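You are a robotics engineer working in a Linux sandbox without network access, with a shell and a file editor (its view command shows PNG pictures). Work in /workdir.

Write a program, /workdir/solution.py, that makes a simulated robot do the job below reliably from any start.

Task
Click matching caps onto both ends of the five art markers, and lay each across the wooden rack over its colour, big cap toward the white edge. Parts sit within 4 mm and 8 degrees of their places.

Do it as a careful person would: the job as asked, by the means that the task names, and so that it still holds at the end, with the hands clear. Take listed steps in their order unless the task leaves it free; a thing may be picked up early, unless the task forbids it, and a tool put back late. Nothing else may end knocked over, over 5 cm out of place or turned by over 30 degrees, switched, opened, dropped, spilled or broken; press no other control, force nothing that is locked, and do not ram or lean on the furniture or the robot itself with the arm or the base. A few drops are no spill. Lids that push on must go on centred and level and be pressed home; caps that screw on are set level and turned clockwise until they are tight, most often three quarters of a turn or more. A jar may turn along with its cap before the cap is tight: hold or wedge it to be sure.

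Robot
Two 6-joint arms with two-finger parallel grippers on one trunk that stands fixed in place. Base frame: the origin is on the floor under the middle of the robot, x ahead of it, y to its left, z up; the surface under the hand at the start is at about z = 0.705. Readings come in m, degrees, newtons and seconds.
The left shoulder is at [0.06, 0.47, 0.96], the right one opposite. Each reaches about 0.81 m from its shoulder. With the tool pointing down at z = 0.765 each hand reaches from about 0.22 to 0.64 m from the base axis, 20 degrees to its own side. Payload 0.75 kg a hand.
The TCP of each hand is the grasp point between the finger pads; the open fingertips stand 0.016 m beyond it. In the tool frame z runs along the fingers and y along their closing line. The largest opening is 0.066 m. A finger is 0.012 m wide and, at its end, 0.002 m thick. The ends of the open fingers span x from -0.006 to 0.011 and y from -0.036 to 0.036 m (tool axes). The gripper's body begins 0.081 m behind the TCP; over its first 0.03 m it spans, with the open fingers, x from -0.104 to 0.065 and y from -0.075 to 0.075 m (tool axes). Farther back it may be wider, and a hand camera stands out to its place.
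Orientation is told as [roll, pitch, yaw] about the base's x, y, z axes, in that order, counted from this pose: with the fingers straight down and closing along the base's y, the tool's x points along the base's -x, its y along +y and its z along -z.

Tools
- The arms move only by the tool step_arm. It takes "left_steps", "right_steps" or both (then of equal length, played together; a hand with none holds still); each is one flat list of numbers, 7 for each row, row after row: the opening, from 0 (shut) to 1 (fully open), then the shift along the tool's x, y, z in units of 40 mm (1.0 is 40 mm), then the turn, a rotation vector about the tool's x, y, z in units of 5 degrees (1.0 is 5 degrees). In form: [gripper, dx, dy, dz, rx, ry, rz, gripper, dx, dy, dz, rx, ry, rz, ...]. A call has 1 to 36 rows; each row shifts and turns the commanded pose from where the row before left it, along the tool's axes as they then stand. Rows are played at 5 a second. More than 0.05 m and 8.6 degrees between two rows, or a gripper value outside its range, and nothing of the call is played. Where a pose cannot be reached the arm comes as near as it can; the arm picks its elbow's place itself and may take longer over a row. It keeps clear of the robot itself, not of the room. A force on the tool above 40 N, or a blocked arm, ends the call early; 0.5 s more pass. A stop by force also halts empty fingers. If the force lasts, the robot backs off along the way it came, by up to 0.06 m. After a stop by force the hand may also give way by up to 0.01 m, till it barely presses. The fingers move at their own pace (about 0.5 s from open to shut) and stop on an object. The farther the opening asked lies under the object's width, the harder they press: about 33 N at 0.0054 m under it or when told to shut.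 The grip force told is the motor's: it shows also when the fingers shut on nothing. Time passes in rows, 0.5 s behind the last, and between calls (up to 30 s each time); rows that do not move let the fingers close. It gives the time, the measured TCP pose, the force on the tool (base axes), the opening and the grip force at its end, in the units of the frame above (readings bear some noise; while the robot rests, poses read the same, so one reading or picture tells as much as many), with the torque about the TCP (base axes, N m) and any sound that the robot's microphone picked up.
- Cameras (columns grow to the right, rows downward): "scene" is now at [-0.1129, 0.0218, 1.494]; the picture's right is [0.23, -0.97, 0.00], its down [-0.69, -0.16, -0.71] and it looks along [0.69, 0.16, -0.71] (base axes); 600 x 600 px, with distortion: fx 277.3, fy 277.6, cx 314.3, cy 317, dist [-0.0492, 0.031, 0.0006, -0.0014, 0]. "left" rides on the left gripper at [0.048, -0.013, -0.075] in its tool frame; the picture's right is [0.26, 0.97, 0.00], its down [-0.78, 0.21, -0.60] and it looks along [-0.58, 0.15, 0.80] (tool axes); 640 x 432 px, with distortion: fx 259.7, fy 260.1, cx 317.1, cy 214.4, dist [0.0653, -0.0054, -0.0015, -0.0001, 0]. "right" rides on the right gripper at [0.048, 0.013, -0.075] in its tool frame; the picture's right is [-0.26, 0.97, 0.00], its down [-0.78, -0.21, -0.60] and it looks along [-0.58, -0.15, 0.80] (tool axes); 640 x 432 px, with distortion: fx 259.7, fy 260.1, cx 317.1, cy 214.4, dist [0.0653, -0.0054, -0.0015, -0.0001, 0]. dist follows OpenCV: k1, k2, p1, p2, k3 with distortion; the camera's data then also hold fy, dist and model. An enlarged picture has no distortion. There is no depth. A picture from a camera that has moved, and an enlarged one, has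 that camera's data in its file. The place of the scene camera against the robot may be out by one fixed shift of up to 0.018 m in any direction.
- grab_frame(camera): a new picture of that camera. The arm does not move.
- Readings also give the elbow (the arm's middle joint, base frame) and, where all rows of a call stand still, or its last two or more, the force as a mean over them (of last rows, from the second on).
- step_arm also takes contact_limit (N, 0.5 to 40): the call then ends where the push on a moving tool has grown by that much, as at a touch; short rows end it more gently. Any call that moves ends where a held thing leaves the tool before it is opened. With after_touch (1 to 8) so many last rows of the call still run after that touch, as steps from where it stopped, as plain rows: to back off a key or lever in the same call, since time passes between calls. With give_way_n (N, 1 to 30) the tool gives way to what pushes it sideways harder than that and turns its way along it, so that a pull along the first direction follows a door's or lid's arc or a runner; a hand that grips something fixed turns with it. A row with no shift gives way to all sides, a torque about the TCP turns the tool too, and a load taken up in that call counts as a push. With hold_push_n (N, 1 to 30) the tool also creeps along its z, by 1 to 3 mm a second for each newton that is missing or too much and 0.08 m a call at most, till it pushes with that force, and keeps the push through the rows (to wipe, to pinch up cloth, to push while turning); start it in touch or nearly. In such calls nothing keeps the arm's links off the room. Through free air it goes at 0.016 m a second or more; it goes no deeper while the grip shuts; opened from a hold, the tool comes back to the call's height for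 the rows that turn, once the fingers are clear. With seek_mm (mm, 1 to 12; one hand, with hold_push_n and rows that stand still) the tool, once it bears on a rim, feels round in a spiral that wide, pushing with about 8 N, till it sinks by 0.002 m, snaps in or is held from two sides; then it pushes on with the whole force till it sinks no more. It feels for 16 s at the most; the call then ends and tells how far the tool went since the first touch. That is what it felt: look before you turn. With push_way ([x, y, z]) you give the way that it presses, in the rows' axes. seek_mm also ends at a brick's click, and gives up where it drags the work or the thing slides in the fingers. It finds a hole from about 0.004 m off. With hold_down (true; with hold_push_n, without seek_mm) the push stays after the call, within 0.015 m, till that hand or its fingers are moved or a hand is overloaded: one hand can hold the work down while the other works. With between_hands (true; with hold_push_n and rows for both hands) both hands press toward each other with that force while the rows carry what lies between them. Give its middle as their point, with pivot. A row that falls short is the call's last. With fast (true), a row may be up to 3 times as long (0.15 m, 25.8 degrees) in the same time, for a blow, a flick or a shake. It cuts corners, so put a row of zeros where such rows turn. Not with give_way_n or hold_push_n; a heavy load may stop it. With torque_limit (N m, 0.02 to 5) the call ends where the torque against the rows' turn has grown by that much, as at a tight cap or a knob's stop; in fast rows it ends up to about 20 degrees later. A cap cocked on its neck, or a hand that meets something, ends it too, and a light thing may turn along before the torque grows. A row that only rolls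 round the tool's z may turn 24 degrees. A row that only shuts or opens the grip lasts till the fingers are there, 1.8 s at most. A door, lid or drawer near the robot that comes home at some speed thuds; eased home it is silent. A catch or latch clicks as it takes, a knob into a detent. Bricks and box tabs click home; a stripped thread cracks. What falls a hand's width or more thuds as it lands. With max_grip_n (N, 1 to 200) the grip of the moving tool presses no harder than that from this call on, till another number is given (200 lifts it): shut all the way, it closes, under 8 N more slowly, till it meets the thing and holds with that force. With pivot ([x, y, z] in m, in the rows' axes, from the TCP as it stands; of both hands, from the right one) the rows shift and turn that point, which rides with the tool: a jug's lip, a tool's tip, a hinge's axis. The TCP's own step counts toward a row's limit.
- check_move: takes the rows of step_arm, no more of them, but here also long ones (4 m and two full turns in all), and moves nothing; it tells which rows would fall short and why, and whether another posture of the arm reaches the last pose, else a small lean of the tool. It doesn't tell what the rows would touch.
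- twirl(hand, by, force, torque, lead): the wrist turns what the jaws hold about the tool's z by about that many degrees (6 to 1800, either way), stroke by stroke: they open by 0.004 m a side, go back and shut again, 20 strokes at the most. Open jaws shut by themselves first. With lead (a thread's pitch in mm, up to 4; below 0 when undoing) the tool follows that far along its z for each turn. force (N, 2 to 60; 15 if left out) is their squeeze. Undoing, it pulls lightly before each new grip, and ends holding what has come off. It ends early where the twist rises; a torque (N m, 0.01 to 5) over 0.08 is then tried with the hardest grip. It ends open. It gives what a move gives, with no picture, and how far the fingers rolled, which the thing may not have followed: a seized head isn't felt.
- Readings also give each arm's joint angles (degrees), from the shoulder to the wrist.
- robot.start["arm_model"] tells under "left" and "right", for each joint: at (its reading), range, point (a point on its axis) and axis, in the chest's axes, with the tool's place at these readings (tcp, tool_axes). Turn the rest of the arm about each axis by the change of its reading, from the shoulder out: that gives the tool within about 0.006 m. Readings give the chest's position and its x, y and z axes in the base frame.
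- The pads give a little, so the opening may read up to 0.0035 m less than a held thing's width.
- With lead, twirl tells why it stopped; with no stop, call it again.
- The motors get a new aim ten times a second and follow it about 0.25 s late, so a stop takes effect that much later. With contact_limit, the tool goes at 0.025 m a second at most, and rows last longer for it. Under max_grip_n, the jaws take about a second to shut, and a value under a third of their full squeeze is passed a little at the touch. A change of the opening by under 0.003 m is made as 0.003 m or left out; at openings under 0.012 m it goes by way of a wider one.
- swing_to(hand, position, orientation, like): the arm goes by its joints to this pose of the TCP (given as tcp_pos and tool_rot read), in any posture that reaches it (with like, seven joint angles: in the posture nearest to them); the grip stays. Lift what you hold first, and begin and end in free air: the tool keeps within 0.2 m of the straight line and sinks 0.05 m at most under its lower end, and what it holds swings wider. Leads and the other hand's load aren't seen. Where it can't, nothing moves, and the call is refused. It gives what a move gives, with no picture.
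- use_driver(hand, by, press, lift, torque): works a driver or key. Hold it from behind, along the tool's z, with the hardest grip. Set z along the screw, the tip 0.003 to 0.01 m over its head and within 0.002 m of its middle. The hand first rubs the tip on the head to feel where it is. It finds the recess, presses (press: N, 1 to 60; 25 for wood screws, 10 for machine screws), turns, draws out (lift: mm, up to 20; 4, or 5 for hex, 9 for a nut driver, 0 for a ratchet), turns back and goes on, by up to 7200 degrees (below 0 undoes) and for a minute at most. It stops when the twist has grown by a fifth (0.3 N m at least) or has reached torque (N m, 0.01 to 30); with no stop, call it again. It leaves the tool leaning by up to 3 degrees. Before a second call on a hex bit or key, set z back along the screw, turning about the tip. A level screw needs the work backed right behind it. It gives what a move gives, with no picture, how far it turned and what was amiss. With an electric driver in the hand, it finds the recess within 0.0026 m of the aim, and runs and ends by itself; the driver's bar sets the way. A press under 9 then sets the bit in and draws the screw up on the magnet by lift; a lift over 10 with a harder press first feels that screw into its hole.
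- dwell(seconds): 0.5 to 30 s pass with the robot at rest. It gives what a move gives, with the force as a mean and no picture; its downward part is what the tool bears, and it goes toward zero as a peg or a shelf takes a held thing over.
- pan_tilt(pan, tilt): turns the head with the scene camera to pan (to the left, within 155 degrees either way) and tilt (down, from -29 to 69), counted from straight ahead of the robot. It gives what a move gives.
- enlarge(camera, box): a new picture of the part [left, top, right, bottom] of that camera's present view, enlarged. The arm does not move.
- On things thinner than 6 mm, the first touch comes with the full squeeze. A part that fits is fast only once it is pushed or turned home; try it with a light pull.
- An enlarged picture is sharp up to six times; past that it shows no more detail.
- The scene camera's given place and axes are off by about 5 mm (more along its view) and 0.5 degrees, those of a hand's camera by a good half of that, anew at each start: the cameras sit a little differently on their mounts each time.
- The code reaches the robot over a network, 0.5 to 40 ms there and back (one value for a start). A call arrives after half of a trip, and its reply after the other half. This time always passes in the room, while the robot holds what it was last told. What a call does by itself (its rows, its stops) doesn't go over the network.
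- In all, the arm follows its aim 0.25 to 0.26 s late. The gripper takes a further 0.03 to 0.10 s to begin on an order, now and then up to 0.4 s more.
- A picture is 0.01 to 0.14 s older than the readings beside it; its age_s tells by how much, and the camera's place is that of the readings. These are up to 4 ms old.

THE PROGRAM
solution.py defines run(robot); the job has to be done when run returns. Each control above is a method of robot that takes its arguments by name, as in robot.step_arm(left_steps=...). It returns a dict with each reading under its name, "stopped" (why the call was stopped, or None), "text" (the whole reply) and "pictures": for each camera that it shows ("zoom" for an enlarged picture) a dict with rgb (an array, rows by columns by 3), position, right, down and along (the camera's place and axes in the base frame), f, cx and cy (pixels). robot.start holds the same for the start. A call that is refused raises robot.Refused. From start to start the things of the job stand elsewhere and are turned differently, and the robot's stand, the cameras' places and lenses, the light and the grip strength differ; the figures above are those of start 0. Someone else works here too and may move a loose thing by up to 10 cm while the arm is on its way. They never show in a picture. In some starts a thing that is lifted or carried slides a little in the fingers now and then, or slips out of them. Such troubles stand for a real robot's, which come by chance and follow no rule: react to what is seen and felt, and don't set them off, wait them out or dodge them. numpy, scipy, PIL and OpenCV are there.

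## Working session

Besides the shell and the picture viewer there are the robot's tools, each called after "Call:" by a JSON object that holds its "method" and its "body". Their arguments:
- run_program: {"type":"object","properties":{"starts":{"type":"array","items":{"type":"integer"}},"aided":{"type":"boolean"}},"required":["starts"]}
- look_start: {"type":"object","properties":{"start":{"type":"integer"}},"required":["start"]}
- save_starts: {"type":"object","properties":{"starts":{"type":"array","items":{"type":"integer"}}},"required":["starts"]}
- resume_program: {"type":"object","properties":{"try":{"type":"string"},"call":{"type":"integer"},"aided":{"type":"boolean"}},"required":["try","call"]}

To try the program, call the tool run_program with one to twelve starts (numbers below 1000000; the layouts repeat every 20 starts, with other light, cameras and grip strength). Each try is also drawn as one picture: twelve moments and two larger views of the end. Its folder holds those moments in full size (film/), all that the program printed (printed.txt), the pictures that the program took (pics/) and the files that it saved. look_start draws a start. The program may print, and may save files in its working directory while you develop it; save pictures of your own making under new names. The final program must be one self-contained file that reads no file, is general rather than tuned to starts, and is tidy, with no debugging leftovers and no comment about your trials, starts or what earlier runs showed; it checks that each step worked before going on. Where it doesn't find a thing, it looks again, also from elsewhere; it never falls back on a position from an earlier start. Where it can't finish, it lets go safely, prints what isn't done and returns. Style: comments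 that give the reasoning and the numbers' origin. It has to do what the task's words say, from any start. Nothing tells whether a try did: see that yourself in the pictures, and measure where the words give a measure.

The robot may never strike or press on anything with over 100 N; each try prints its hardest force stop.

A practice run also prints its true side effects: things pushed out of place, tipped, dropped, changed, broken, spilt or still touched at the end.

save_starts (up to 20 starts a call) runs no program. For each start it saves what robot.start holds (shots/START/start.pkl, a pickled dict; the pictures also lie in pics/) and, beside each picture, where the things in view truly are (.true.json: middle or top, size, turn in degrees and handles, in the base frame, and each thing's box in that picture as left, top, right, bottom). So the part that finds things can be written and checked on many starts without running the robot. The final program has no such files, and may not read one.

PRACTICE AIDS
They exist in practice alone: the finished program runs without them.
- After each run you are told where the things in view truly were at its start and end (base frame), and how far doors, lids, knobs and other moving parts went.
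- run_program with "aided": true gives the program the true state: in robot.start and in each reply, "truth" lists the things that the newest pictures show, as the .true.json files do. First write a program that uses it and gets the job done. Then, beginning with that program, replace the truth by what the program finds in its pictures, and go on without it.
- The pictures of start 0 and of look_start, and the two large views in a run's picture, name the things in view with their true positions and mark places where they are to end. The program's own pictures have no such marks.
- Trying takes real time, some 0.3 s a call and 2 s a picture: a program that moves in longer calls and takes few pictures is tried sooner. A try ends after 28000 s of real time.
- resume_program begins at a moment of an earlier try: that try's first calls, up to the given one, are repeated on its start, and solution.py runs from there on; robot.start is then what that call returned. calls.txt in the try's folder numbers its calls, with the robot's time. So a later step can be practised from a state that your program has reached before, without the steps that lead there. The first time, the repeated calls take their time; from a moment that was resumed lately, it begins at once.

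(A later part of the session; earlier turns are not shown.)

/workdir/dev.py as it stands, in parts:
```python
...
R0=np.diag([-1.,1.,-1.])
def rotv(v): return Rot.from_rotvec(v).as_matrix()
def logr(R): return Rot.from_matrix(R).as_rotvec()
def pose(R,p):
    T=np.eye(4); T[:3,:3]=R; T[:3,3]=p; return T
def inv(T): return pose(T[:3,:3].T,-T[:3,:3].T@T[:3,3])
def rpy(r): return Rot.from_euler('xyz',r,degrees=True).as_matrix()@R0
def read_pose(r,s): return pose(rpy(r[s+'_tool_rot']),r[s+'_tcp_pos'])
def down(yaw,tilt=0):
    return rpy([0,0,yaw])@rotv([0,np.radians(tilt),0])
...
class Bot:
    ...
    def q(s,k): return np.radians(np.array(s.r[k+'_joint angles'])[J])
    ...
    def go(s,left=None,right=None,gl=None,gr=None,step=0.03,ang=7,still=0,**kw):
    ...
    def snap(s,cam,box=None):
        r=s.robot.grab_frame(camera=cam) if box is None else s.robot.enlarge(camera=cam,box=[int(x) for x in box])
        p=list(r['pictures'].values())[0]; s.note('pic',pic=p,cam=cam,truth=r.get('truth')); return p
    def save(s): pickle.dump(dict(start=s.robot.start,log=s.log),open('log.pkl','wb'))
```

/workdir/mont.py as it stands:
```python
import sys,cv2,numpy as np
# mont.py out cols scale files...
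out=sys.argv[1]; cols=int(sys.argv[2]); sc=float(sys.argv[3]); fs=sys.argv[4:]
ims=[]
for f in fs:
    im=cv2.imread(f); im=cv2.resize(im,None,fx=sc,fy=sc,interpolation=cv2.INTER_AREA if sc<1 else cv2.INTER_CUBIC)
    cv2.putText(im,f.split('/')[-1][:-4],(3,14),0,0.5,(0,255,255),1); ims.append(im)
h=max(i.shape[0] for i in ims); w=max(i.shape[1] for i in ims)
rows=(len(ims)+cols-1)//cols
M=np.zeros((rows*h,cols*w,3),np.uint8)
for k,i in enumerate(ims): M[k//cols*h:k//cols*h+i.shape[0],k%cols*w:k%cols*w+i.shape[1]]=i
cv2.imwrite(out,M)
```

View /workdir/m.png

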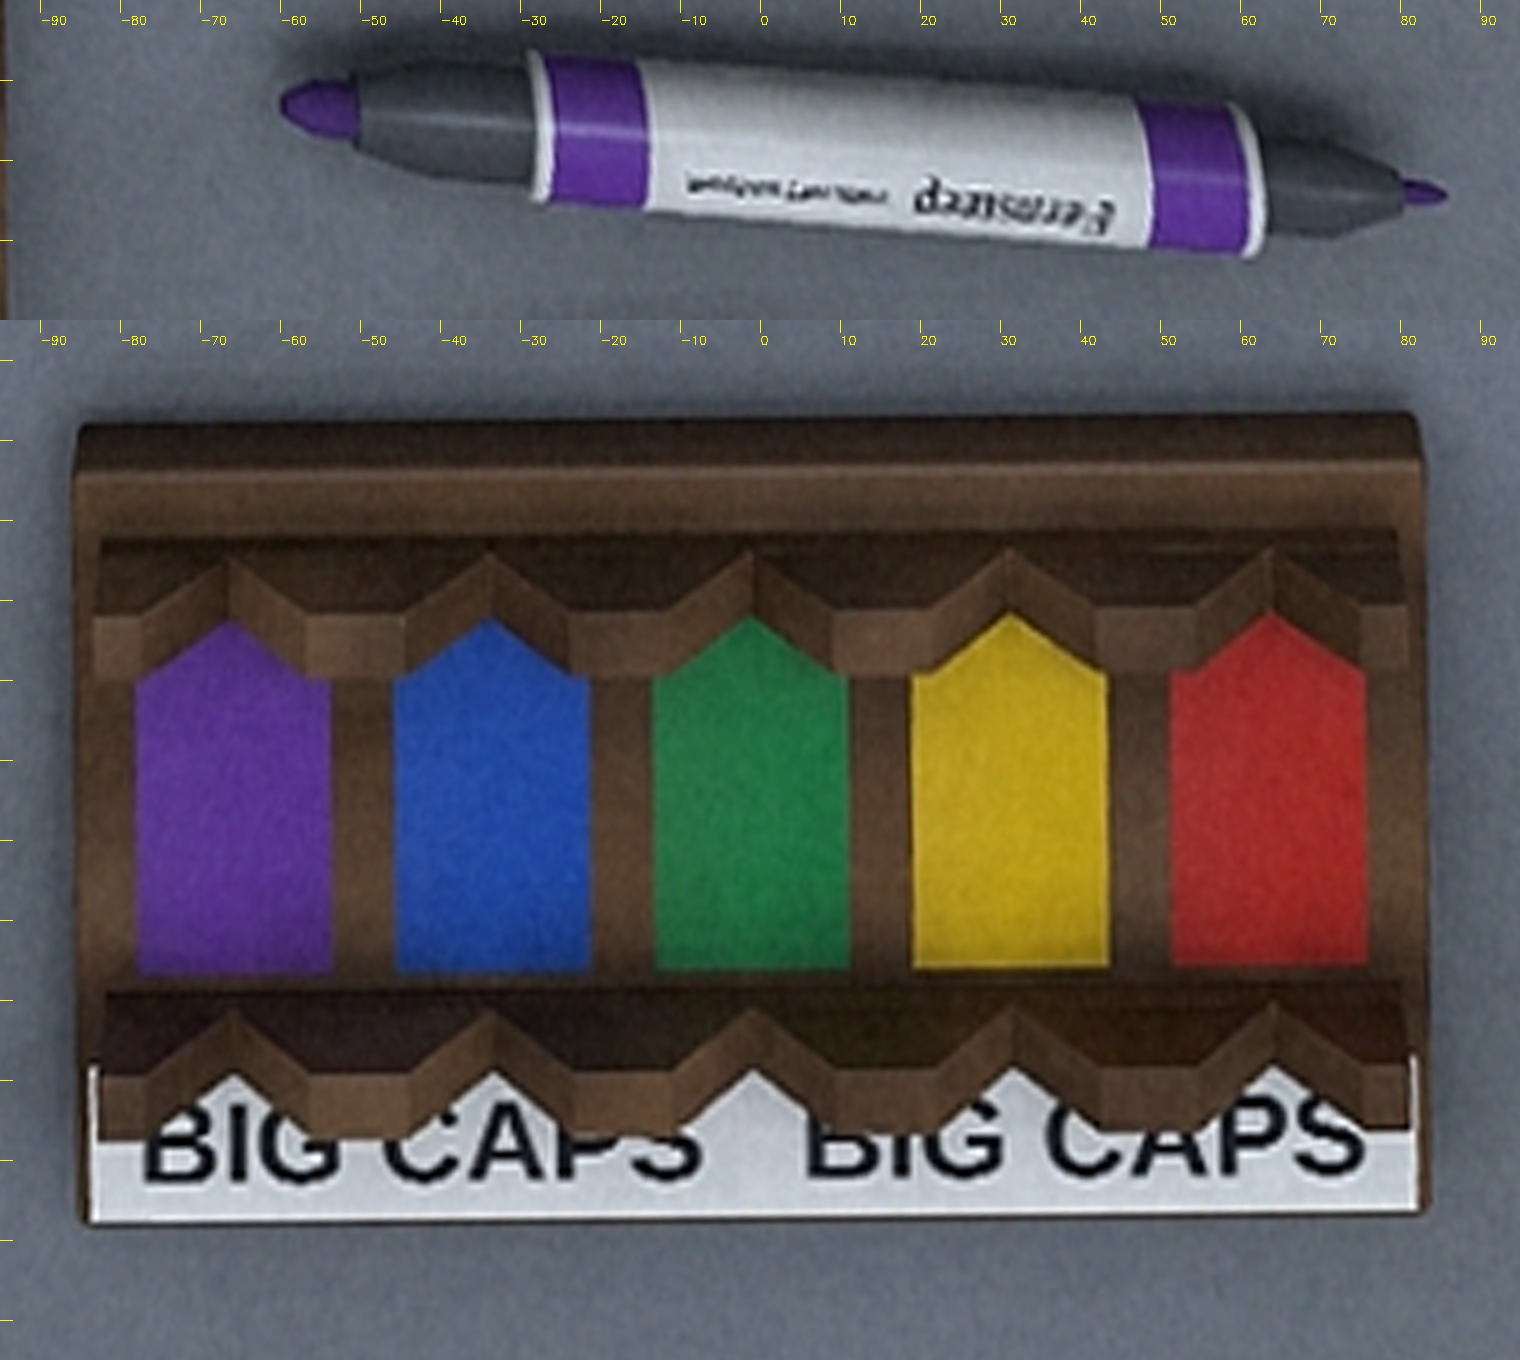

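```bash
cd /workdir; cat > an3.py <<'E'
from dev import *
D=pickle.load(open('runs/005_start0/log.pkl','rb'))
P=[e for e in D['log'] if e['kind']=='pic']
tr={t['name']:t for t in D['start']['truth']}
def proj(p,X):
    d=X-p['position']; return np.stack([d@p['right'],d@p['down']],-1)/(d@p['along'])[...,None]*p['f']+[p['cx'],p['cy']]
ims=[]
for i in (1,3):
    p=P[i]['pic']; im=p['rgb'][...,::-1].copy(); print({k:v for k,v in p.items() if k!='rgb'})
    for t in tr.values():
        a=np.radians(t['yaw']); d=np.array([np.cos(a),np.sin(a),0]); c=np.array(t['centre'])
        A,B=proj(p,np.array([c-d*t['size'][2]/2,c+d*t['size'][2]/2]))
        cv2.line(im,tuple(A.astype(int)),tuple(B.astype(int)),(255,255,0),1)
    ims.append(im)
cv2.imwrite('m.png',np.hstack(ims))
print([t for t in P[1]['truth']][:3])
E
python3 an3.py
```

```text
{'position': array([-0.1232,  0.011 ,  1.478 ]), 'right': array([ 0.1308, -0.9914,  0.    ]), 'down': array([-0.8117, -0.1071, -0.5742]), 'along': array([ 0.5692,  0.0751, -0.8187]), 'f': 1651.5, 'cx': 625.4, 'cy': 372.3, 'age_s': 0.021}
{'position': array([-0.1232,  0.011 ,  1.478 ]), 'right': array([ 0.1308, -0.9914,  0.    ]), 'down': array([-0.8117, -0.1071, -0.5741]), 'along': array([ 0.5692,  0.0751, -0.8188]), 'f': 1643.1, 'cx': -81.3, 'cy': 288.2, 'age_s': 0.048}
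[{'name': 'wooden marker rack', 'centre': [0.455, 0.094, 0.726], 'size': [0.094, 0.168, 0.023], 'yaw': 7.0, 'tilt': 0, 'foot_top_z': [0.714, 0.737]}, {'name': 'red art marker', 'centre': [0.472, 0.295, 0.721], 'size': [0.015, 0.015, 0.12], 'yaw': 92.0, 'tilt': 90, 'foot_top_z': [0.714, 0.729]}, {'name': 'yellow art marker', 'centre': [0.381, 0.29, 0.721], 'size': [0.015, 0.015, 0.12], 'yaw': 101.0, 'tilt': 90, 'foot_top_z': [0.714, 0.729]}]
```

View /workdir/m.png

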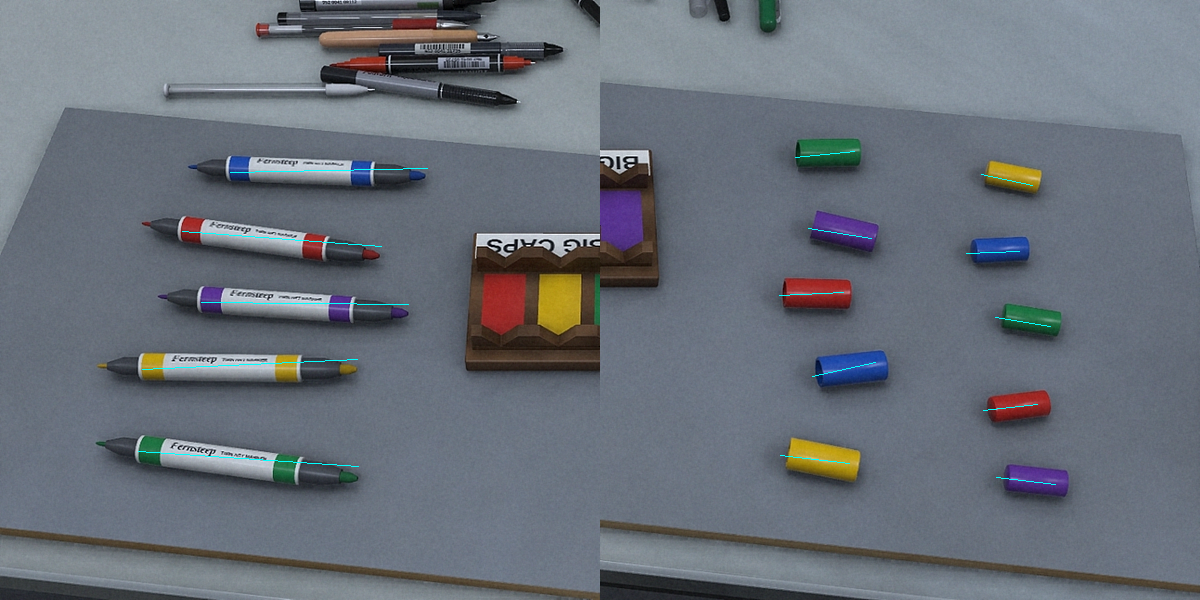

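```bash
cd /workdir; cat > an4.py <<'E'
from dev import *
import json
np.set_printoptions(precision=2,suppress=True,linewidth=200)
for s in range(20):
    st=pickle.load(open(f'shots/{s}/start.pkl','rb'))
    for cam in ('right',):
        im=st['pictures'][cam]['rgb'].astype(float)
        v=im.max(2); m=(v>50)&(v<230)&((v-im.min(2))<0.3*v); g=np.median(im[m],0); w=im/g
        out=f'{s} {cam} g={g} '
        for t in json.load(open(f'shots/{s}/pics/000_{cam}.true.json'))['things']:
            if not t['name'].startswith('big'): continue
            l,tp,r,b=t['box']; c=w[max(tp,0):b,max(l,0):r].reshape(-1,3)
            if len(c)<50: continue
            ch=c.max(1)-c.min(1); k=c[ch>0.7*ch.max()].mean(0)
            if ch.max()>0.25: out+=f" {t['name'].split()[1][0]}{k}"
        print(out, 'finger',np.percentile(w.mean(2)[300:,:80],[50]))
E
python3 an4.py
```

```text
Traceback (most recent call last):
  File "/workdir/an4.py", line 12, in <module>
    l,tp,r,b=t['box']; c=w[max(tp,0):b,max(l,0):r].reshape(-1,3)
             ~^^^^^^^
KeyError: 'box'
```

```bash
cd /workdir; sed -i "s/if not t\['name'\].startswith('big'): continue/if not t['name'].startswith('big') or 'box' not in t: continue/" an4.py; python3 an4.py
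```

```text
0 right g=[131. 144. 150.]  r[1.21 0.31 0.28] g[0.29 0.76 0.45] p[0.68 0.38 0.94] finger [0.15]
1 right g=[104. 107. 111.]  r[1.26 0.35 0.32] y[1.46 1.12 0.15] g[0.36 0.82 0.5 ] b[0.33 0.57 1.14] p[0.71 0.41 0.97] finger [0.13]
2 right g=[144. 147. 151.]  r[1.41 0.4  0.35] g[0.37 0.93 0.54] b[0.37 0.65 1.25] p[0.8  0.46 1.07] finger [0.19]
3 right g=[ 97. 103. 105.]  finger [0.15]
4 right g=[ 94.  99. 109.]  r[1.24 0.36 0.3 ] y[1.54 1.17 0.2 ] g[0.35 0.85 0.47] b[0.32 0.56 1.06] p[0.74 0.42 0.93] finger [0.15]
5 right g=[145. 157. 166.]  r[1.11 0.3  0.27] g[0.3  0.76 0.45] p[0.65 0.38 0.88] finger [0.19]
6 right g=[107. 104. 102.]  r[1.17 0.27 0.24] g[0.28 0.76 0.44] p[0.67 0.37 0.94] finger [0.11]
7 right g=[102. 104. 104.]  r[1.36 0.4  0.34] y[1.65 1.29 0.23] g[0.37 0.9  0.52] b[0.36 0.63 1.21] p[0.8  0.48 1.06] finger [0.16]
8 right g=[89. 87. 90.]  r[1.4  0.39 0.33] y[1.74 1.35 0.17] g[0.36 0.9  0.5 ] b[0.36 0.64 1.24] p[0.77 0.44 1.03] finger [0.14]
9 right g=[103. 104. 106.]  r[1.31 0.35 0.31] g[0.29 0.81 0.46] p[0.71 0.4  0.98] finger [0.13]
10 right g=[90. 95. 98.]  r[1.44 0.43 0.38] y[1.78 1.36 0.29] g[0.41 0.94 0.56] b[0.38 0.64 1.24] p[0.81 0.48 1.06] finger [0.14]
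11 right g=[122. 119. 114.]  r[1.38 0.42 0.38] y[1.31 1.   0.24] b[0.4  0.65 1.27] p[0.47 0.34 0.58] finger [0.16]
12 right g=[119. 121. 125.]  r[1.21 0.32 0.27] g[0.3  0.81 0.45] b[0.28 0.53 1.04] p[0.69 0.4  0.92] finger [0.33]
13 right g=[ 98. 103. 110.]  r[1.34 0.42 0.38] y[1.6  1.23 0.29] g[0.41 0.89 0.53] b[0.36 0.59 1.12] p[0.81 0.49 1.02] finger [0.19]
14 right g=[90. 87. 79.]  r[1.17 0.27 0.23] y[1.43 1.08 0.11] g[0.26 0.74 0.42] b[0.25 0.49 1.06] p[0.64 0.34 0.91] finger [0.07]
15 right g=[105. 107. 106.]  y[1.47 1.13 0.21] g[0.35 0.79 0.49] p[0.69 0.41 0.93] finger [0.13]
16 right g=[103. 107. 107.]  r[1.28 0.35 0.32] y[1.1  0.86 0.34] b[0.32 0.57 1.17] p[0.7  0.39 0.97] finger [0.16]
17 right g=[97. 96. 97.]  r[1.2  0.31 0.27] b[0.29 0.53 1.1 ] p[0.66 0.36 0.91] finger [0.09]
18 right g=[132. 135. 133.]  r[1.14 0.31 0.28] b[0.29 0.53 1.08] p[0.64 0.36 0.9 ] finger [0.85]
19 right g=[111. 116. 113.]  r[1.14 0.29 0.25] g[0.19 0.53 0.31] p[0.64 0.36 0.89] finger [0.12]
```

```bash
cd /workdir; cat > vis.py <<'E'
from dev import *
from scipy.ndimage import gaussian_filter1d
HUES={'red':2,'yellow':45,'green':138,'blue':222,'purple':274}
def apply(T,X): return X@T[:3,:3].T+T[:3,3]
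def twist(x): return pose(rotv(x[3:6]),x[:3])
class View:
    def __init__(s,pic,white=None):
        rgb=pic['rgb']; s.f,s.c=pic['f'],np.array([pic['cx'],pic['cy']])
        if 'dist' in pic:
            K=np.array([[s.f,0,s.c[0]],[0,pic['fy'],s.c[1]],[0,0,1]]); N=K.copy(); N[1,1]=s.f
            rgb=cv2.remap(rgb,*cv2.initUndistortRectifyMap(K,pic['dist'],None,N,rgb.shape[1::-1],cv2.CV_32FC1),cv2.INTER_CUBIC)
        u,_,vt=np.linalg.svd(np.c_[pic['right'],pic['down'],pic['along']]); s.T=pose(u@vt,pic['position'])
        s.raw=rgb; im=rgb.astype(np.float32); v=im.max(2)
        grey=im[(v>45)&(v<240)&(v-im.min(2)<0.3*v)]
        s.white=np.median(grey,0) if white is None else white
        s.im=cv2.GaussianBlur(im/s.white.astype(np.float32),(0,0),0.7); s.luma=s.im.mean(2)
        s.chroma=s.im.max(2)-s.im.min(2); s.hue=cv2.cvtColor(s.im,cv2.COLOR_RGB2HSV)[...,0]; s.maps={'luma':s.luma}
    def map(s,k):
        if k not in s.maps:
            off=np.abs((s.hue-HUES[k]+180)%360-180); lim=13 if k in('red','yellow') else 24
            s.maps[k]=(s.chroma*np.clip((lim+6-off)/8,0,1)).astype(np.float32)
        return s.maps[k]
    def px(s,X): return X[...,:2]/X[...,2:]*s.f+s.c
    def ray(s,uv): 
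        d=np.concatenate([(np.asarray(uv)-s.c)/s.f,np.ones(np.shape(uv)[:-1]+(1,))],-1); return d/np.linalg.norm(d,axis=-1,keepdims=True)
def sample(img,uv):
    uv=uv.astype(np.float32); return cv2.remap(img,uv[...,0],uv[...,1],cv2.INTER_LINEAR,borderMode=cv2.BORDER_REPLICATE)
# lathe profiles: (x0,r0,x1,r1,paint) mm
PROF={'big':[(-18,8,18,8,'c')],'small':[(-15,7,15,7,'c')],
 'marker':[(-68,.6,-62.5,1.3,'c'),(-62.5,2.2,-53,5,'g'),(-53,5,-45.3,5,'g'),(-45.3,7.5,-43,7.5,'w'),(-43,7.5,-31,7.5,'c'),(-31,7.5,31,7.5,'w'),(31,7.5,43,7.5,'c'),(43,7.5,45.3,7.5,'w'),(45.3,6,57,6,'g'),(57,6,67,3.6,'g'),(67,3,76,1.6,'c')]}
def lathe_edges(prof,eye,step=1.5):
    """rows: point(3), tangent(3), inward(3), kind ; eye in object frame (m)"""
    e=eye*1000; rho=np.hypot(e[1],e[2]); a0=np.arctan2(e[2],e[1]); out=[]
    def add(x,r,a,tan,inw,kind):
        x,r,a=np.broadcast_arrays(x,r,a); P=np.c_[x,r*np.cos(a),r*np.sin(a)]
        out.append(np.c_[P/1000,np.broadcast_to(tan,P.shape),np.broadcast_to(inw,P.shape),np.full(len(P),kind)])
    for i,(x0,r0,x1,r1,paint) in enumerate(prof):
        k=(r1-r0)/(x1-x0); c=(r0+k*(e[0]-x0))/rho
        if abs(c)>0.95: continue
        half=np.arccos(c); x=np.arange(x0+1,x1-0.9,step*(2 if paint=='w' else 1))
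        for a in (a0+half,a0-half):
            if len(x): add(x,r0+k*(x-x0),a,[1,k*np.cos(a),k*np.sin(a)],[0,-np.cos(a),-np.sin(a)],{'c':0,'w':1,'g':2}[paint])
        if paint!='c' or r0<5: continue
        for x,r,sg,nb in ((x0,r0,1,i-1),(x1,r1,-1,i+1)):
            free=not 0<=nb<len(prof)
            a=a0+(np.arange(half+.2,2*np.pi-half-.19,step/r) if free and (e[0]-x)*sg<0 else np.arange(-half+.25,half-.24,step/r))
            add(x,r,a,np.c_[0*a,-np.sin(a),np.cos(a)],[sg,0,0],0)
    return np.vstack(out)
def find_edges(v,T,E,colour,reach):
    """T object in camera. returns kept points, pixel found, normals, weights"""
    X=apply(T,E[:,:3]); ok=X[:,2]>0.02; E,X=E[ok],X[ok]; p=v.px(X)
    t=v.px(X+E[:,3:6]@T[:3,:3].T*1e-4)-p; t/=np.linalg.norm(t,axis=1,keepdims=True)+1e-12
    n=np.c_[-t[:,1],t[:,0]]; n*=np.sign(np.sum(n*(v.px(X+E[:,6:9]@T[:3,:3].T*1e-4)-p),1))[:,None]
    h,w=v.luma.shape; ok=(p>3).all(1)&(p<[w-4,h-4]).all(1); E,p,t,n=E[ok],p[ok],t[ok],n[ok]
    if not len(E): return E[:,:3],p,n,np.zeros(0),0
    d=np.arange(-reach-4,reach+4.01,0.5); uv=p[:,None]+d[None,:,None]*n[:,None]
    L=sum(sample(v.luma,uv+k*t[:,None]) for k in(-1,0,1))/3; C=sum(sample(v.map(colour),uv+k*t[:,None]) for k in(-1,0,1))/3
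    kind=E[:,9:10]; F=np.where(kind==0,C,np.where(kind==1,L,-L)); G=gaussian_filter1d(F,1.5,axis=1,order=1)*2
    peak=(G>=np.roll(G,1,1))&(G>np.roll(G,-1,1))&(np.abs(d)<=reach)
    i=np.argmax(G*peak*np.exp(-0.5*(d/reach)**2),1); r=np.arange(len(E)); i=np.clip(i,7,len(d)-8)
    a,b,c=G[r,i-1],G[r,i],G[r,i+1]; off=d[i]+0.25*(a-c)/np.minimum(a-2*b+c,-1e-6)
    rise=F[r,i+5]-F[r,i-5]; q=p+off[:,None]*n
    ok=peak[r,i]&(rise>0.15)&(np.minimum(L[r,i-7],L[r,i+7])>0.28)&(q>3).all(1)&(q<[w-4,h-4]).all(1)
    ok&=np.where(kind[:,0]==0,C[r,i-6]<0.5*C[r,i+6],np.maximum(C[r,i-5],C[r,i+5])<0.3)
    return E[ok,:3],q[ok],n[ok],np.where(kind[ok,0]==0,1,0.6),len(E)
def fit(items,place,x,sigma,reaches,noise=0.4):
    """items: (view, edges(eye), colour); place(x)-> list of object-in-camera poses."""
    x=np.array(x,float); x0=x.copy(); sigma=np.asarray(sigma,float)
    for reach in reaches:
        found=[find_edges(v,T,ed(inv(T)[:3,3]),col,reach) for (v,ed,col),T in zip(items,place(x))]
        def res(x): return np.concatenate([np.sum((it[0].px(apply(T,f[0]))-f[1])*f[2],1) for it,T,f in zip(items,place(x),found)])
        w0=np.concatenate([f[3] for f in found]); r=res(x)
        Jm=np.array([(res(x+1e-6*e)-r)/1e-6 for e in np.eye(len(x))]).T; dx=np.zeros(len(x))
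        for sc in np.geomspace(max(reach/2,1),max(reach/8,0.6),6):
            w=w0/(1+((r+Jm@dx)/sc)**2)**2/(noise*3*sc)**2
            H=Jm.T@(Jm*w[:,None])+np.diag(sigma**-2.); dx=-np.linalg.solve(H,Jm.T@(w*r)+(x-x0)/sigma**2)
        x+=dx
    r=res(x); good=np.split(np.abs(r)<1.0,np.cumsum([len(f[0]) for f in found])[:-1])
    return x,dict(cov=np.linalg.inv(H),hits=[int(g.sum()) for g in good],tried=[f[4] for f in found],rms=np.sqrt(np.mean(r[np.abs(r)<1.5]**2)) if len(r) else 9,found=found)
def lathe(kind): return lambda eye: lathe_edges(PROF[kind],eye)
def lying(c,yaw,z=None): return pose(rotv([0,0,yaw]),[c[0],c[1],c[2] if z is None else z])
def draw(v,items,Ts,info=None,s=2):
    im=cv2.resize(v.raw[...,::-1],None,fx=s,fy=s,interpolation=cv2.INTER_CUBIC).copy()
    for k,((vv,ed,col),T) in enumerate(zip(items,Ts)):
        if vv is not v: continue
        X=apply(T,ed(inv(T)[:3,3])[:,:3])
        for p in v.px(X[X[:,2]>0.02]):
            if np.abs(p).max()<5000: cv2.circle(im,tuple(np.round((p+.5)*s-.5).astype(int)),1,(255,255,0),-1)
        if info:
            for p in info['found'][k][1]: cv2.circle(im,tuple(np.round((p+.5)*s-.5).astype(int)),1,(0,0,255) if col!='red' else (0,255,255),-1)
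    return im
E
cat > an5.py <<'E'
from vis import *
import sys
np.set_printoptions(precision=2,suppress=True,linewidth=200)
for run in ['005_start0','005_start4','005_start7']:
  D=pickle.load(open(f'runs/{run}/log.pkl','rb'))
  P=[e for e in D['log'] if e['kind']=='pic']; tr={t['name']:t for t in D['start']['truth']}
  things={(k,c):lying(tr[f'{k} {c} art marker cap']['centre'],np.radians(tr[f'{k} {c} art marker cap']['yaw']),0.714+(0.008 if k=='big' else 0.007)) for k in('big','small') for c in HUES}
  out=[]
  for e in P:
    if e['cam']!='right' and e is not P[3]: continue
    v=View(e['pic']); items=[(v,lathe(k),c) for k,c in things]
    G=read_pose(e['r'],'right') if e['cam']=='right' else v.T
    def cam(x): return pose(rotv(x[3:]),x[:3]+G[:3,3])@pose(np.eye(3),-G[:3,3])@v.T
    place=lambda x:[inv(cam(x))@T for T in things.values()]
    x,info=fit(items,place,np.zeros(6),[.02]*3+[.1]*3,[30,25,20,12,8,5,3,3])
    print(run,e['cam'],np.degrees(logr(G[:3,:3]@R0)).round(),'dp',x[:3]*1000,'dr',np.degrees(x[3:]),'tool',np.degrees(G[:3,:3].T@x[3:]),'rms %.2f'%info['rms'],sum(info['hits']),sum(info['tried']))
    out.append(cv2.resize(draw(v,items,place(x),info),(800,540)))
  if run=='005_start0': cv2.imwrite('m.png',np.vstack([np.hstack(out[i:i+2]) for i in (0,2,4)]))
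E
python3 an5.py
```

```text
005_start0 scene [-26. -30.  94.] dp [ 5.01  7.84 -3.01] dr [-0.03  0.16 -0.53] tool [-0.16  0.31  0.43] rms 0.77 349 700
005_start0 right [ 0. -0.  0.] dp [-0.58 -6.46 -1.98] dr [-1.01  0.96  1.34] tool [ 1.01  0.97 -1.34] rms 0.77 319 595
005_start0 right [  1.  -0. -90.] dp [-6.19 -5.98 -0.5 ] dr [1.49 0.05 1.04] tool [ 0.05  1.5  -1.03] rms 0.77 283 604
005_start0 right [ 18.  20. -89.] dp [-3.6  -2.58  0.02] dr [1.02 0.37 1.64] tool [ 1.01  0.99 -1.37] rms 0.74 344 703
005_start0 right [-19. -20. -89.] dp [-5.16  9.66 -5.84] dr [-4.8   1.27  1.24] tool [ 0.61 -4.8  -1.67] rms 0.70 230 351
005_start0 right [-0. -1. -0.] dp [-0.44 -5.83 -1.95] dr [-1.53  1.12  1.51] tool [ 1.5   1.11 -1.55] rms 0.71 324 703
005_start0 right [-0.  2. 90.] dp [ 1.07 -5.09 -2.46] dr [-0.04 -0.66  1.42] tool [ 0.69  0.07 -1.4 ] rms 0.69 306 567
005_start0 right [ 20. -18.  89.] dp [ 7.53 -3.77 -3.01] dr [0.41 1.01 2.14] tool [-1.79 -0.38 -1.55] rms 0.78 180 380
005_start0 right [-19.  19.  88.] dp [ 5.17 -4.44 -0.11] dr [-0.9   1.56  1.1 ] tool [-0.95  0.89 -1.65] rms 0.74 340 705
005_start0 right [-1. -0. 90.] dp [  1.11  11.72 -15.28] dr [-10.98  -1.     2.04] tool [ 1.05 10.96 -2.11] rms 0.46 133 216
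005_start0 right [-0.  2. 90.] dp [ 3.33 -4.13 -2.37] dr [-0.66  0.13  1.38] tool [-0.1   0.69 -1.37] rms 0.67 254 562
005_start0 right [-1.  1.  0.] dp [-0.04 -6.4  -0.64] dr [-1.14  1.52  0.83] tool [ 1.14  1.5  -0.85] rms 0.74 254 592
005_start0 right [  1.  -1. -89.] dp [-2.55 -1.49 -1.05] dr [-0.56  1.23  1.09] tool [ 1.24 -0.54 -1.1 ] rms 0.77 194 586
005_start4 scene [-29. -32.  92.] dp [ 7.23 -0.42  9.05] dr [-0.37  0.25  0.14] tool [-0.29  0.18 -0.32] rms 0.73 446 700
005_start4 right [0. 0. 0.] dp [-1.9  -1.59  3.17] dr [-1.62  1.52 -2.37] tool [1.62 1.51 2.38] rms 0.66 438 625
005_start4 right [  0.   0. -89.] dp [ 1.45 -0.89  3.71] dr [-0.4   1.45 -2.13] tool [ 1.44 -0.39  2.13] rms 0.72 358 598
005_start4 right [ 18.  20. -88.] dp [ 0.6  -1.07  5.64] dr [-0.12  2.09 -1.51] tool [ 1.29 -0.07  2.24] rms 0.71 430 703
005_start4 right [-19. -19. -88.] dp [0.12 5.32 0.79] dr [-2.74  0.01 -1.69] tool [ 0.71 -2.74  1.53] rms 0.69 238 362
005_start4 right [-0. -1. -0.] dp [-1.55 -3.81  2.37] dr [-1.68  1.15 -2.11] tool [1.71 1.15 2.09] rms 0.66 341 703
005_start4 right [ 0.  2. 90.] dp [-1.61 -9.4   3.4 ] dr [-0.01  0.45 -2.02] tool [-0.48 -0.04  2.01] rms 0.72 336 576
005_start4 right [ 20. -18.  88.] dp [  3.29 -13.5   -2.39] dr [ 2.84  3.27 -0.72] tool [-2.7  -2.86  1.95] rms 0.67 239 398
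005_start4 right [-19.  19.  89.] dp [ 0.86 -5.11  5.95] dr [-1.2   0.23 -2.31] tool [-1.16  1.2   2.  ] rms 0.73 402 705
005_start4 right [-0.  0. 90.] dp [-0.75  3.59 -3.67] dr [-7.59  0.45 -1.92] tool [-0.46  7.59  1.92] rms 0.54 162 265
005_start4 right [ 0.  2. 90.] dp [-0.56 -8.38  3.02] dr [-0.37  0.6  -2.18] tool [-0.63  0.32  2.17] rms 0.75 283 567
005_start4 right [-1.  1.  0.] dp [-2.42 -3.45  3.54] dr [-1.33  1.35 -2.41] tool [1.29 1.38 2.42] rms 0.72 286 616
005_start4 right [  0.   0. -90.] dp [1.41 0.17 4.28] dr [-1.07  1.08 -2.2 ] tool [ 1.09 -1.07  2.2 ] rms 0.69 239 579
005_start7 scene [-26. -32.  98.] dp [13.32  0.23  4.15] dr [0.41 0.34 0.26] tool [-0.25 -0.54  0.06] rms 0.76 324 700
005_start7 right [ 0. -0. -0.] dp [-2.8   0.04  4.06] dr [ 2.25  1.08 -0.42] tool [-2.25  1.08  0.43] rms 0.72 331 628
005_start7 right [  0.   0. -90.] dp [-1.88  3.5   3.2 ] dr [1.76 0.63 0.31] tool [ 0.62  1.77 -0.3 ] rms 0.72 267 657
005_start7 right [ 18.  20. -88.] dp [ 2.2  -0.57  8.09] dr [ 1.81 -0.83 -1.  ] tool [-1.17  1.82  0.54] rms 0.66 330 703
005_start7 right [-19. -19. -89.] dp [-1.35  4.02 -1.56] dr [1.74 2.21 0.87] tool [ 1.65  1.73 -1.71] rms 0.69 236 378
005_start7 right [-0. -0. -0.] dp [-2.37  0.4   5.84] dr [2.16 2.11 0.46] tool [-2.16  2.12 -0.44] rms 0.68 224 702
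005_start7 right [ 0.  1. 90.] dp [1.28 0.92 3.03] dr [ 0.93  1.9  -0.39] tool [-1.9  -0.94  0.34] rms 0.77 232 543
005_start7 right [ 20. -18.  89.] dp [ -3.98 -11.46  -1.25] dr [ 5.69 -2.19 -2.89] tool [ 3.17 -5.73  1.62] rms 0.77 120 355
005_start7 right [-19.  19.  88.] dp [-2.12 -2.89  1.04] dr [2.76 1.95 0.38] tool [-1.63 -2.75 -1.16] rms 0.70 305 705
005_start7 right [-0.  0. 90.] dp [ -1.79 -12.34   3.87] dr [ 7.9  -0.3   0.34] tool [ 0.27 -7.9  -0.31] rms 0.71 56 167
005_start7 right [-0.  2. 90.] dp [ 0.49 -1.4   3.63] dr [ 1.04  1.88 -0.28] tool [-1.88 -1.04  0.22] rms 0.71 216 550
005_start7 right [-1.  1.  0.] dp [-3.04  1.06  2.71] dr [ 1.32  0.87 -0.47] tool [-1.32  0.88  0.43] rms 0.74 223 619
005_start7 right [  0.   0. -90.] dp [-0.64  2.15  3.9 ] dr [ 1.94  0.41 -0.3 ] tool [0.39 1.94 0.3 ] rms 0.77 163 611
```

View /workdir/m.png

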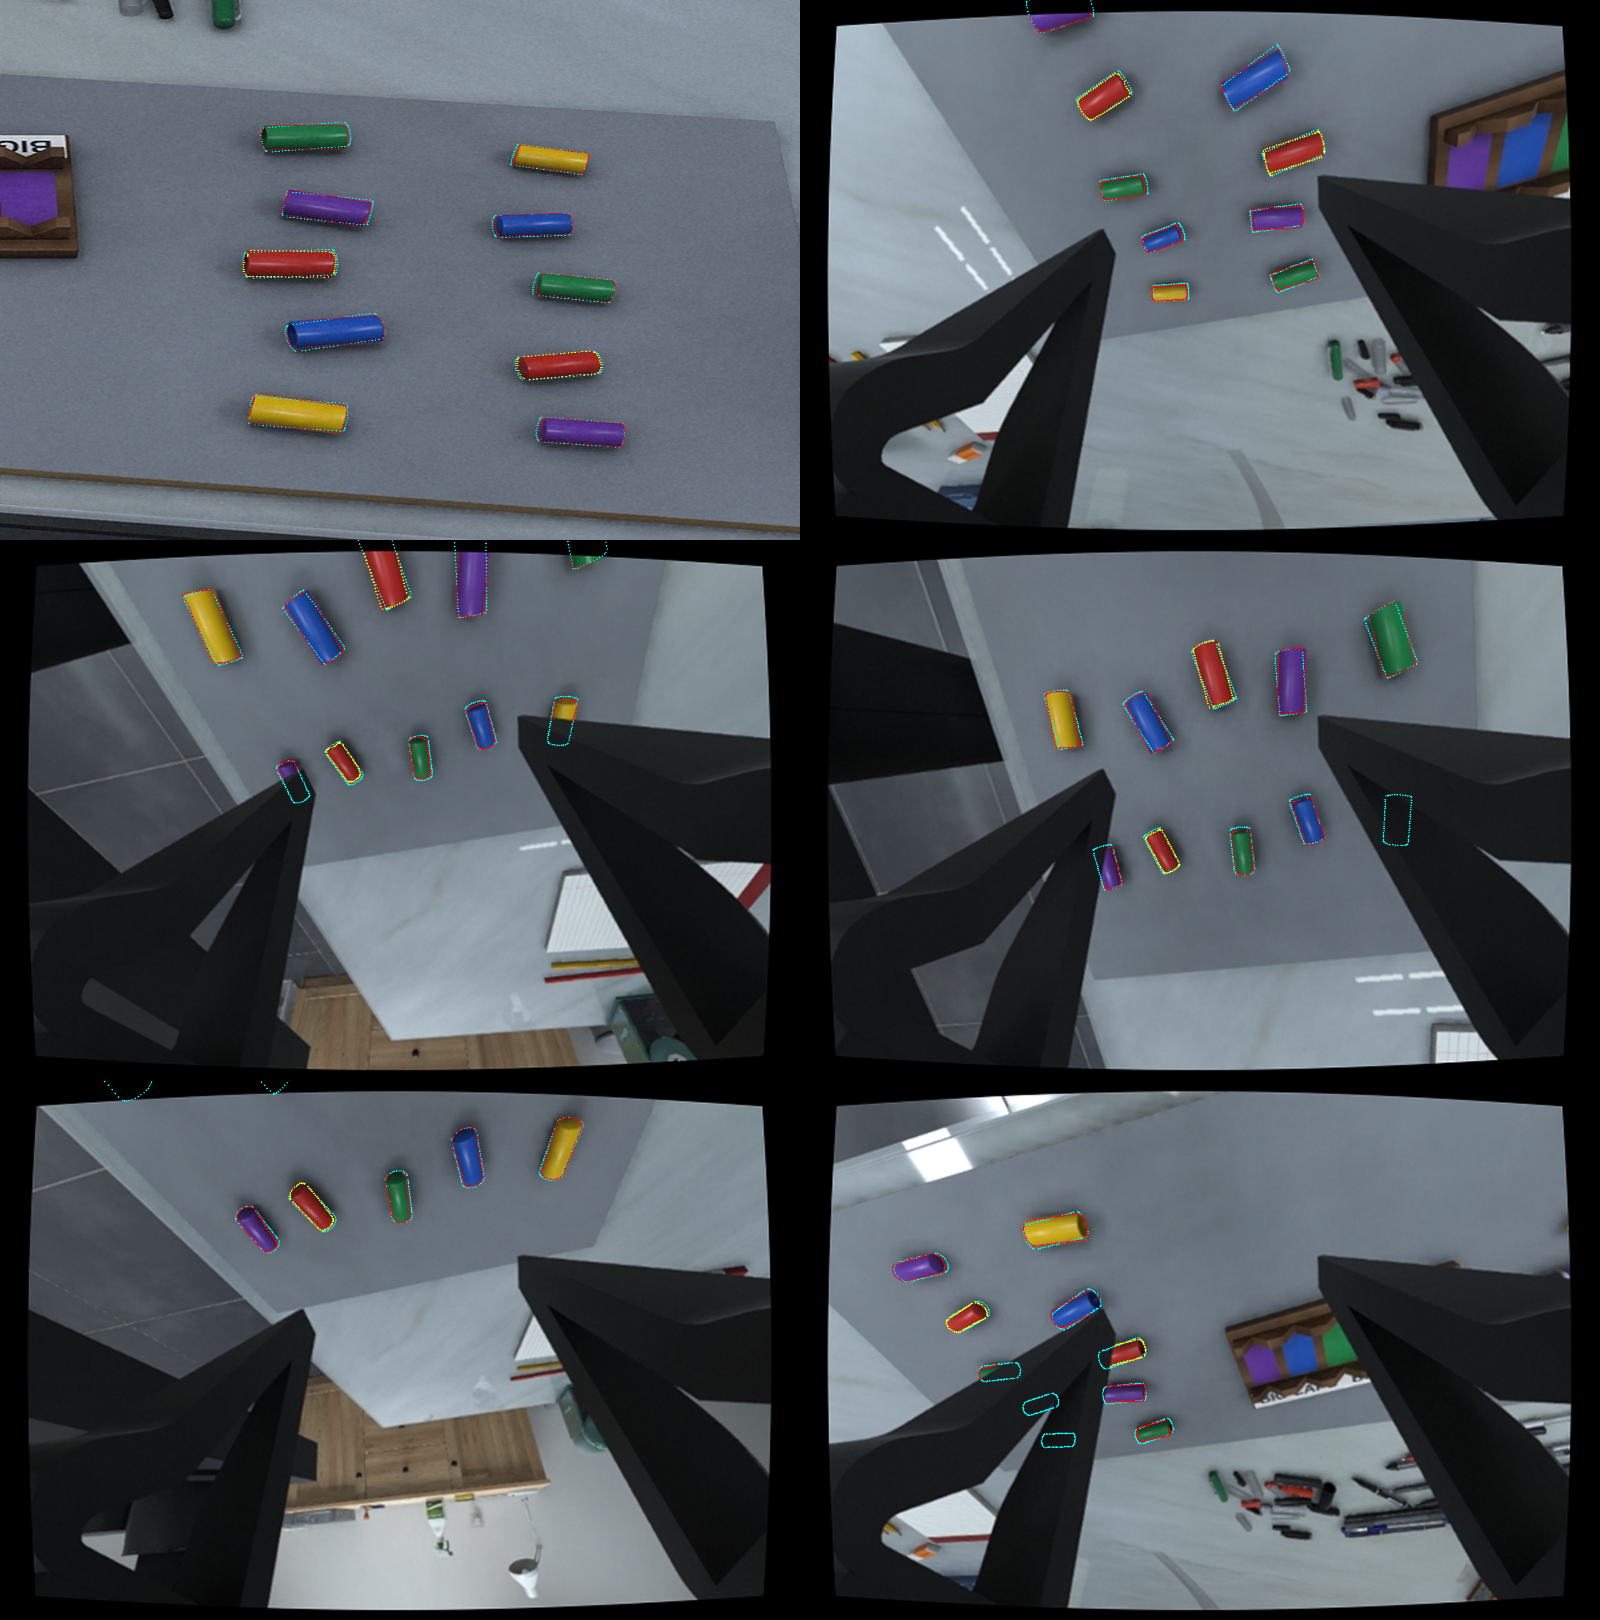

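```bash
cd /workdir; cat > solution.py <<'E'
import sys; sys.path.insert(0,'/workdir')
from dev import *
def run(robot):
    b=Bot(robot); rng=np.random.default_rng(0)
    tr={t['name']:t for t in robot.start['truth']}
    rk=np.array(tr['wooden marker rack']['centre']); mk=np.array(tr['yellow art marker']['centre']); cp=np.array(tr['big red art marker cap']['centre'])
    b.go(pose(down(0),[0.3,0.5,0.95]),pose(down(0),[0.35,-0.5,0.95]))
    for side in('left','right'):
        g='gl' if side=='left' else 'gr'
        for op in (1,0.45,0.22,0):
            b.go(**{g:op},still=3); b.snap(side,[180,80,460,270])
        b.go(**{g:1.0},still=2)
    # close views of a marker from above
    for yaw,tilt,off in [(0,35,(-0.06,0.01,0.03)),(0,25,(-0.06,0.01,0.045)),(90,30,(0,0.06,0.04)),(-90,30,(0,-0.05,0.04))]:
        b.go(left=pose(down(yaw,tilt),mk+off+[0,0,0.06])); b.go(left=pose(down(yaw,tilt),mk+off+[0,0,0.015]),still=2); b.snap('left'); b.snap('left',[160,0,480,216]); b.go(left=pose(down(yaw,tilt),mk+off+[0,0,0.06]))
    for yaw,tilt,off in [(0,20,(0,0,0.08)),(90,20,(0,0,0.08)),(-90,20,(0,0,0.08)),(0,-10,(-0.05,0,0.05))]:
        b.go(left=pose(down(yaw,tilt),rk+off),still=2); b.snap('left'); b.snap('left',[160,0,480,216])
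    b.go(pose(down(0),[0.3,0.5,0.95]))
    for yaw,tilt,off in [(0,30,(0.0,-0.05,0.04)),(-90,25,(0,-0.05,0.04)),(90,25,(0,-0.05,0.04)),(-90,0,(0,-0.05,0.04)),(90,0,(0,-0.05,0.04))]:
        b.go(right=pose(down(yaw,tilt),cp+off+[0,0,0.06])); b.go(right=pose(down(yaw,tilt),cp+off+[0,0,0.015]),still=2); b.snap('right'); b.snap('right',[160,0,480,216]); b.go(right=pose(down(yaw,tilt),cp+off+[0,0,0.06]))
    # the gripper from the side
    b.r=robot.pan_tilt(pan=0,tilt=40)
    for R in (rpy([0,0,0])@rotv([0,0,0]),):
        pass
    al=np.array([0.35,0,0.95])-np.array([-0.11,0,1.5]); al/=np.linalg.norm(al)
    z=np.array([0,1.,0])
    for y in (al,np.cross(al,z)):
        R=np.c_[np.cross(y,z),y,z]
        b.go(right=pose(down(0),[0.35,-0.1,0.95]))
        b.go(right=pose(R if R[0,0]<0 else R@np.diag([-1,-1,1]),[0.35,0.,0.95]),gr=0.22,still=2); b.snap('scene',[280,290,420,430])
    b.save()
E
```

```text
(no output)
```

Call:
{"method": "run_program", "body": {"starts": [0], "aided": true}}

```text
start 0: the program ran to its end; ended at 108 s after 84 calls; force stops 0; side effects: none; picture: runs/006_start0/film.png
truly, at the start (base frame, m): wooden marker rack middle [0.455, 0.094, 0.726], turned 7.0 degrees; red art marker middle [0.472, 0.295, 0.721], turned 92.0 degrees; yellow art marker middle [0.381, 0.29, 0.721], turned 101.0 degrees; green art marker middle [0.32, 0.275, 0.721], turned 93.0 degrees; blue art marker middle [0.529, 0.28, 0.721], turned 99.0 degrees; purple art marker middle [0.427, 0.27, 0.721], turned 97.0 degrees; big red art marker cap middle [0.42, -0.083, 0.722], turned 101.0 degrees; small red art marker cap middle [0.36, -0.191, 0.721], turned 105.0 degrees; big yellow art marker cap middle [0.314, -0.088, 0.722],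 turned 90.0 degrees; small yellow art marker cap middle [0.518, -0.195, 0.721], turned 82.0 degrees; big green art marker cap middle [0.523, -0.088, 0.722], turned 105.0 degrees; small green art marker cap middle [0.417, -0.2, 0.721], turned 86.0 degrees; big blue art marker cap middle [0.372, -0.102, 0.722], turned 111.0 degrees; small blue art marker cap middle [0.463, -0.185, 0.721], turned 100.0 degrees; big purple art marker cap middle [0.465, -0.098, 0.722], turned 86.0 degrees; small purple art marker cap middle [0.316, -0.197, 0.721], turned 90.0 degrees
truly, at the end (base frame, m): wooden marker rack middle [0.455, 0.094, 0.726], turned 7.0 degrees; red art marker middle [0.472, 0.295, 0.721], turned 92.0 degrees; yellow art marker middle [0.381, 0.29, 0.721], turned 101.0 degrees; green art marker middle [0.32, 0.275, 0.721], turned 93.0 degrees; blue art marker middle [0.529, 0.28, 0.721], turned 99.0 degrees; purple art marker middle [0.427, 0.27, 0.721], turned 97.0 degrees; big red art marker cap middle [0.42, -0.083, 0.722], turned 101.0 degrees; small red art marker cap middle [0.36, -0.191, 0.721], turned 105.0 degrees; big yellow art marker cap middle [0.314, -0.088, 0.722], turned 90.0 degrees; small yellow art marker cap middle [0.518, -0.195, 0.721], turned 82.0 degrees; big green art marker cap middle [0.523, -0.088, 0.722], turned 105.0 degrees; small green art marker cap middle [0.417, -0.2, 0.721], turned 86.0 degrees; big blue art marker cap middle [0.372, -0.102, 0.722], turned 111.0 degrees; small blue art marker cap middle [0.463, -0.185, 0.721], turned 100.0 degrees; big purple art marker cap middle [0.465, -0.098, 0.722], turned 86.0 degrees; small purple art marker cap middle [0.316, -0.197, 0.721], turned 90.0 degrees
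```

```bash
cd /workdir; R=$(ls -d runs/*start0 | tail -1); cat $R/printed.txt; python3 mont.py m.png 4 0.62 $(ls $R/pics/*zoom.png)
```

```text
(no output)
```

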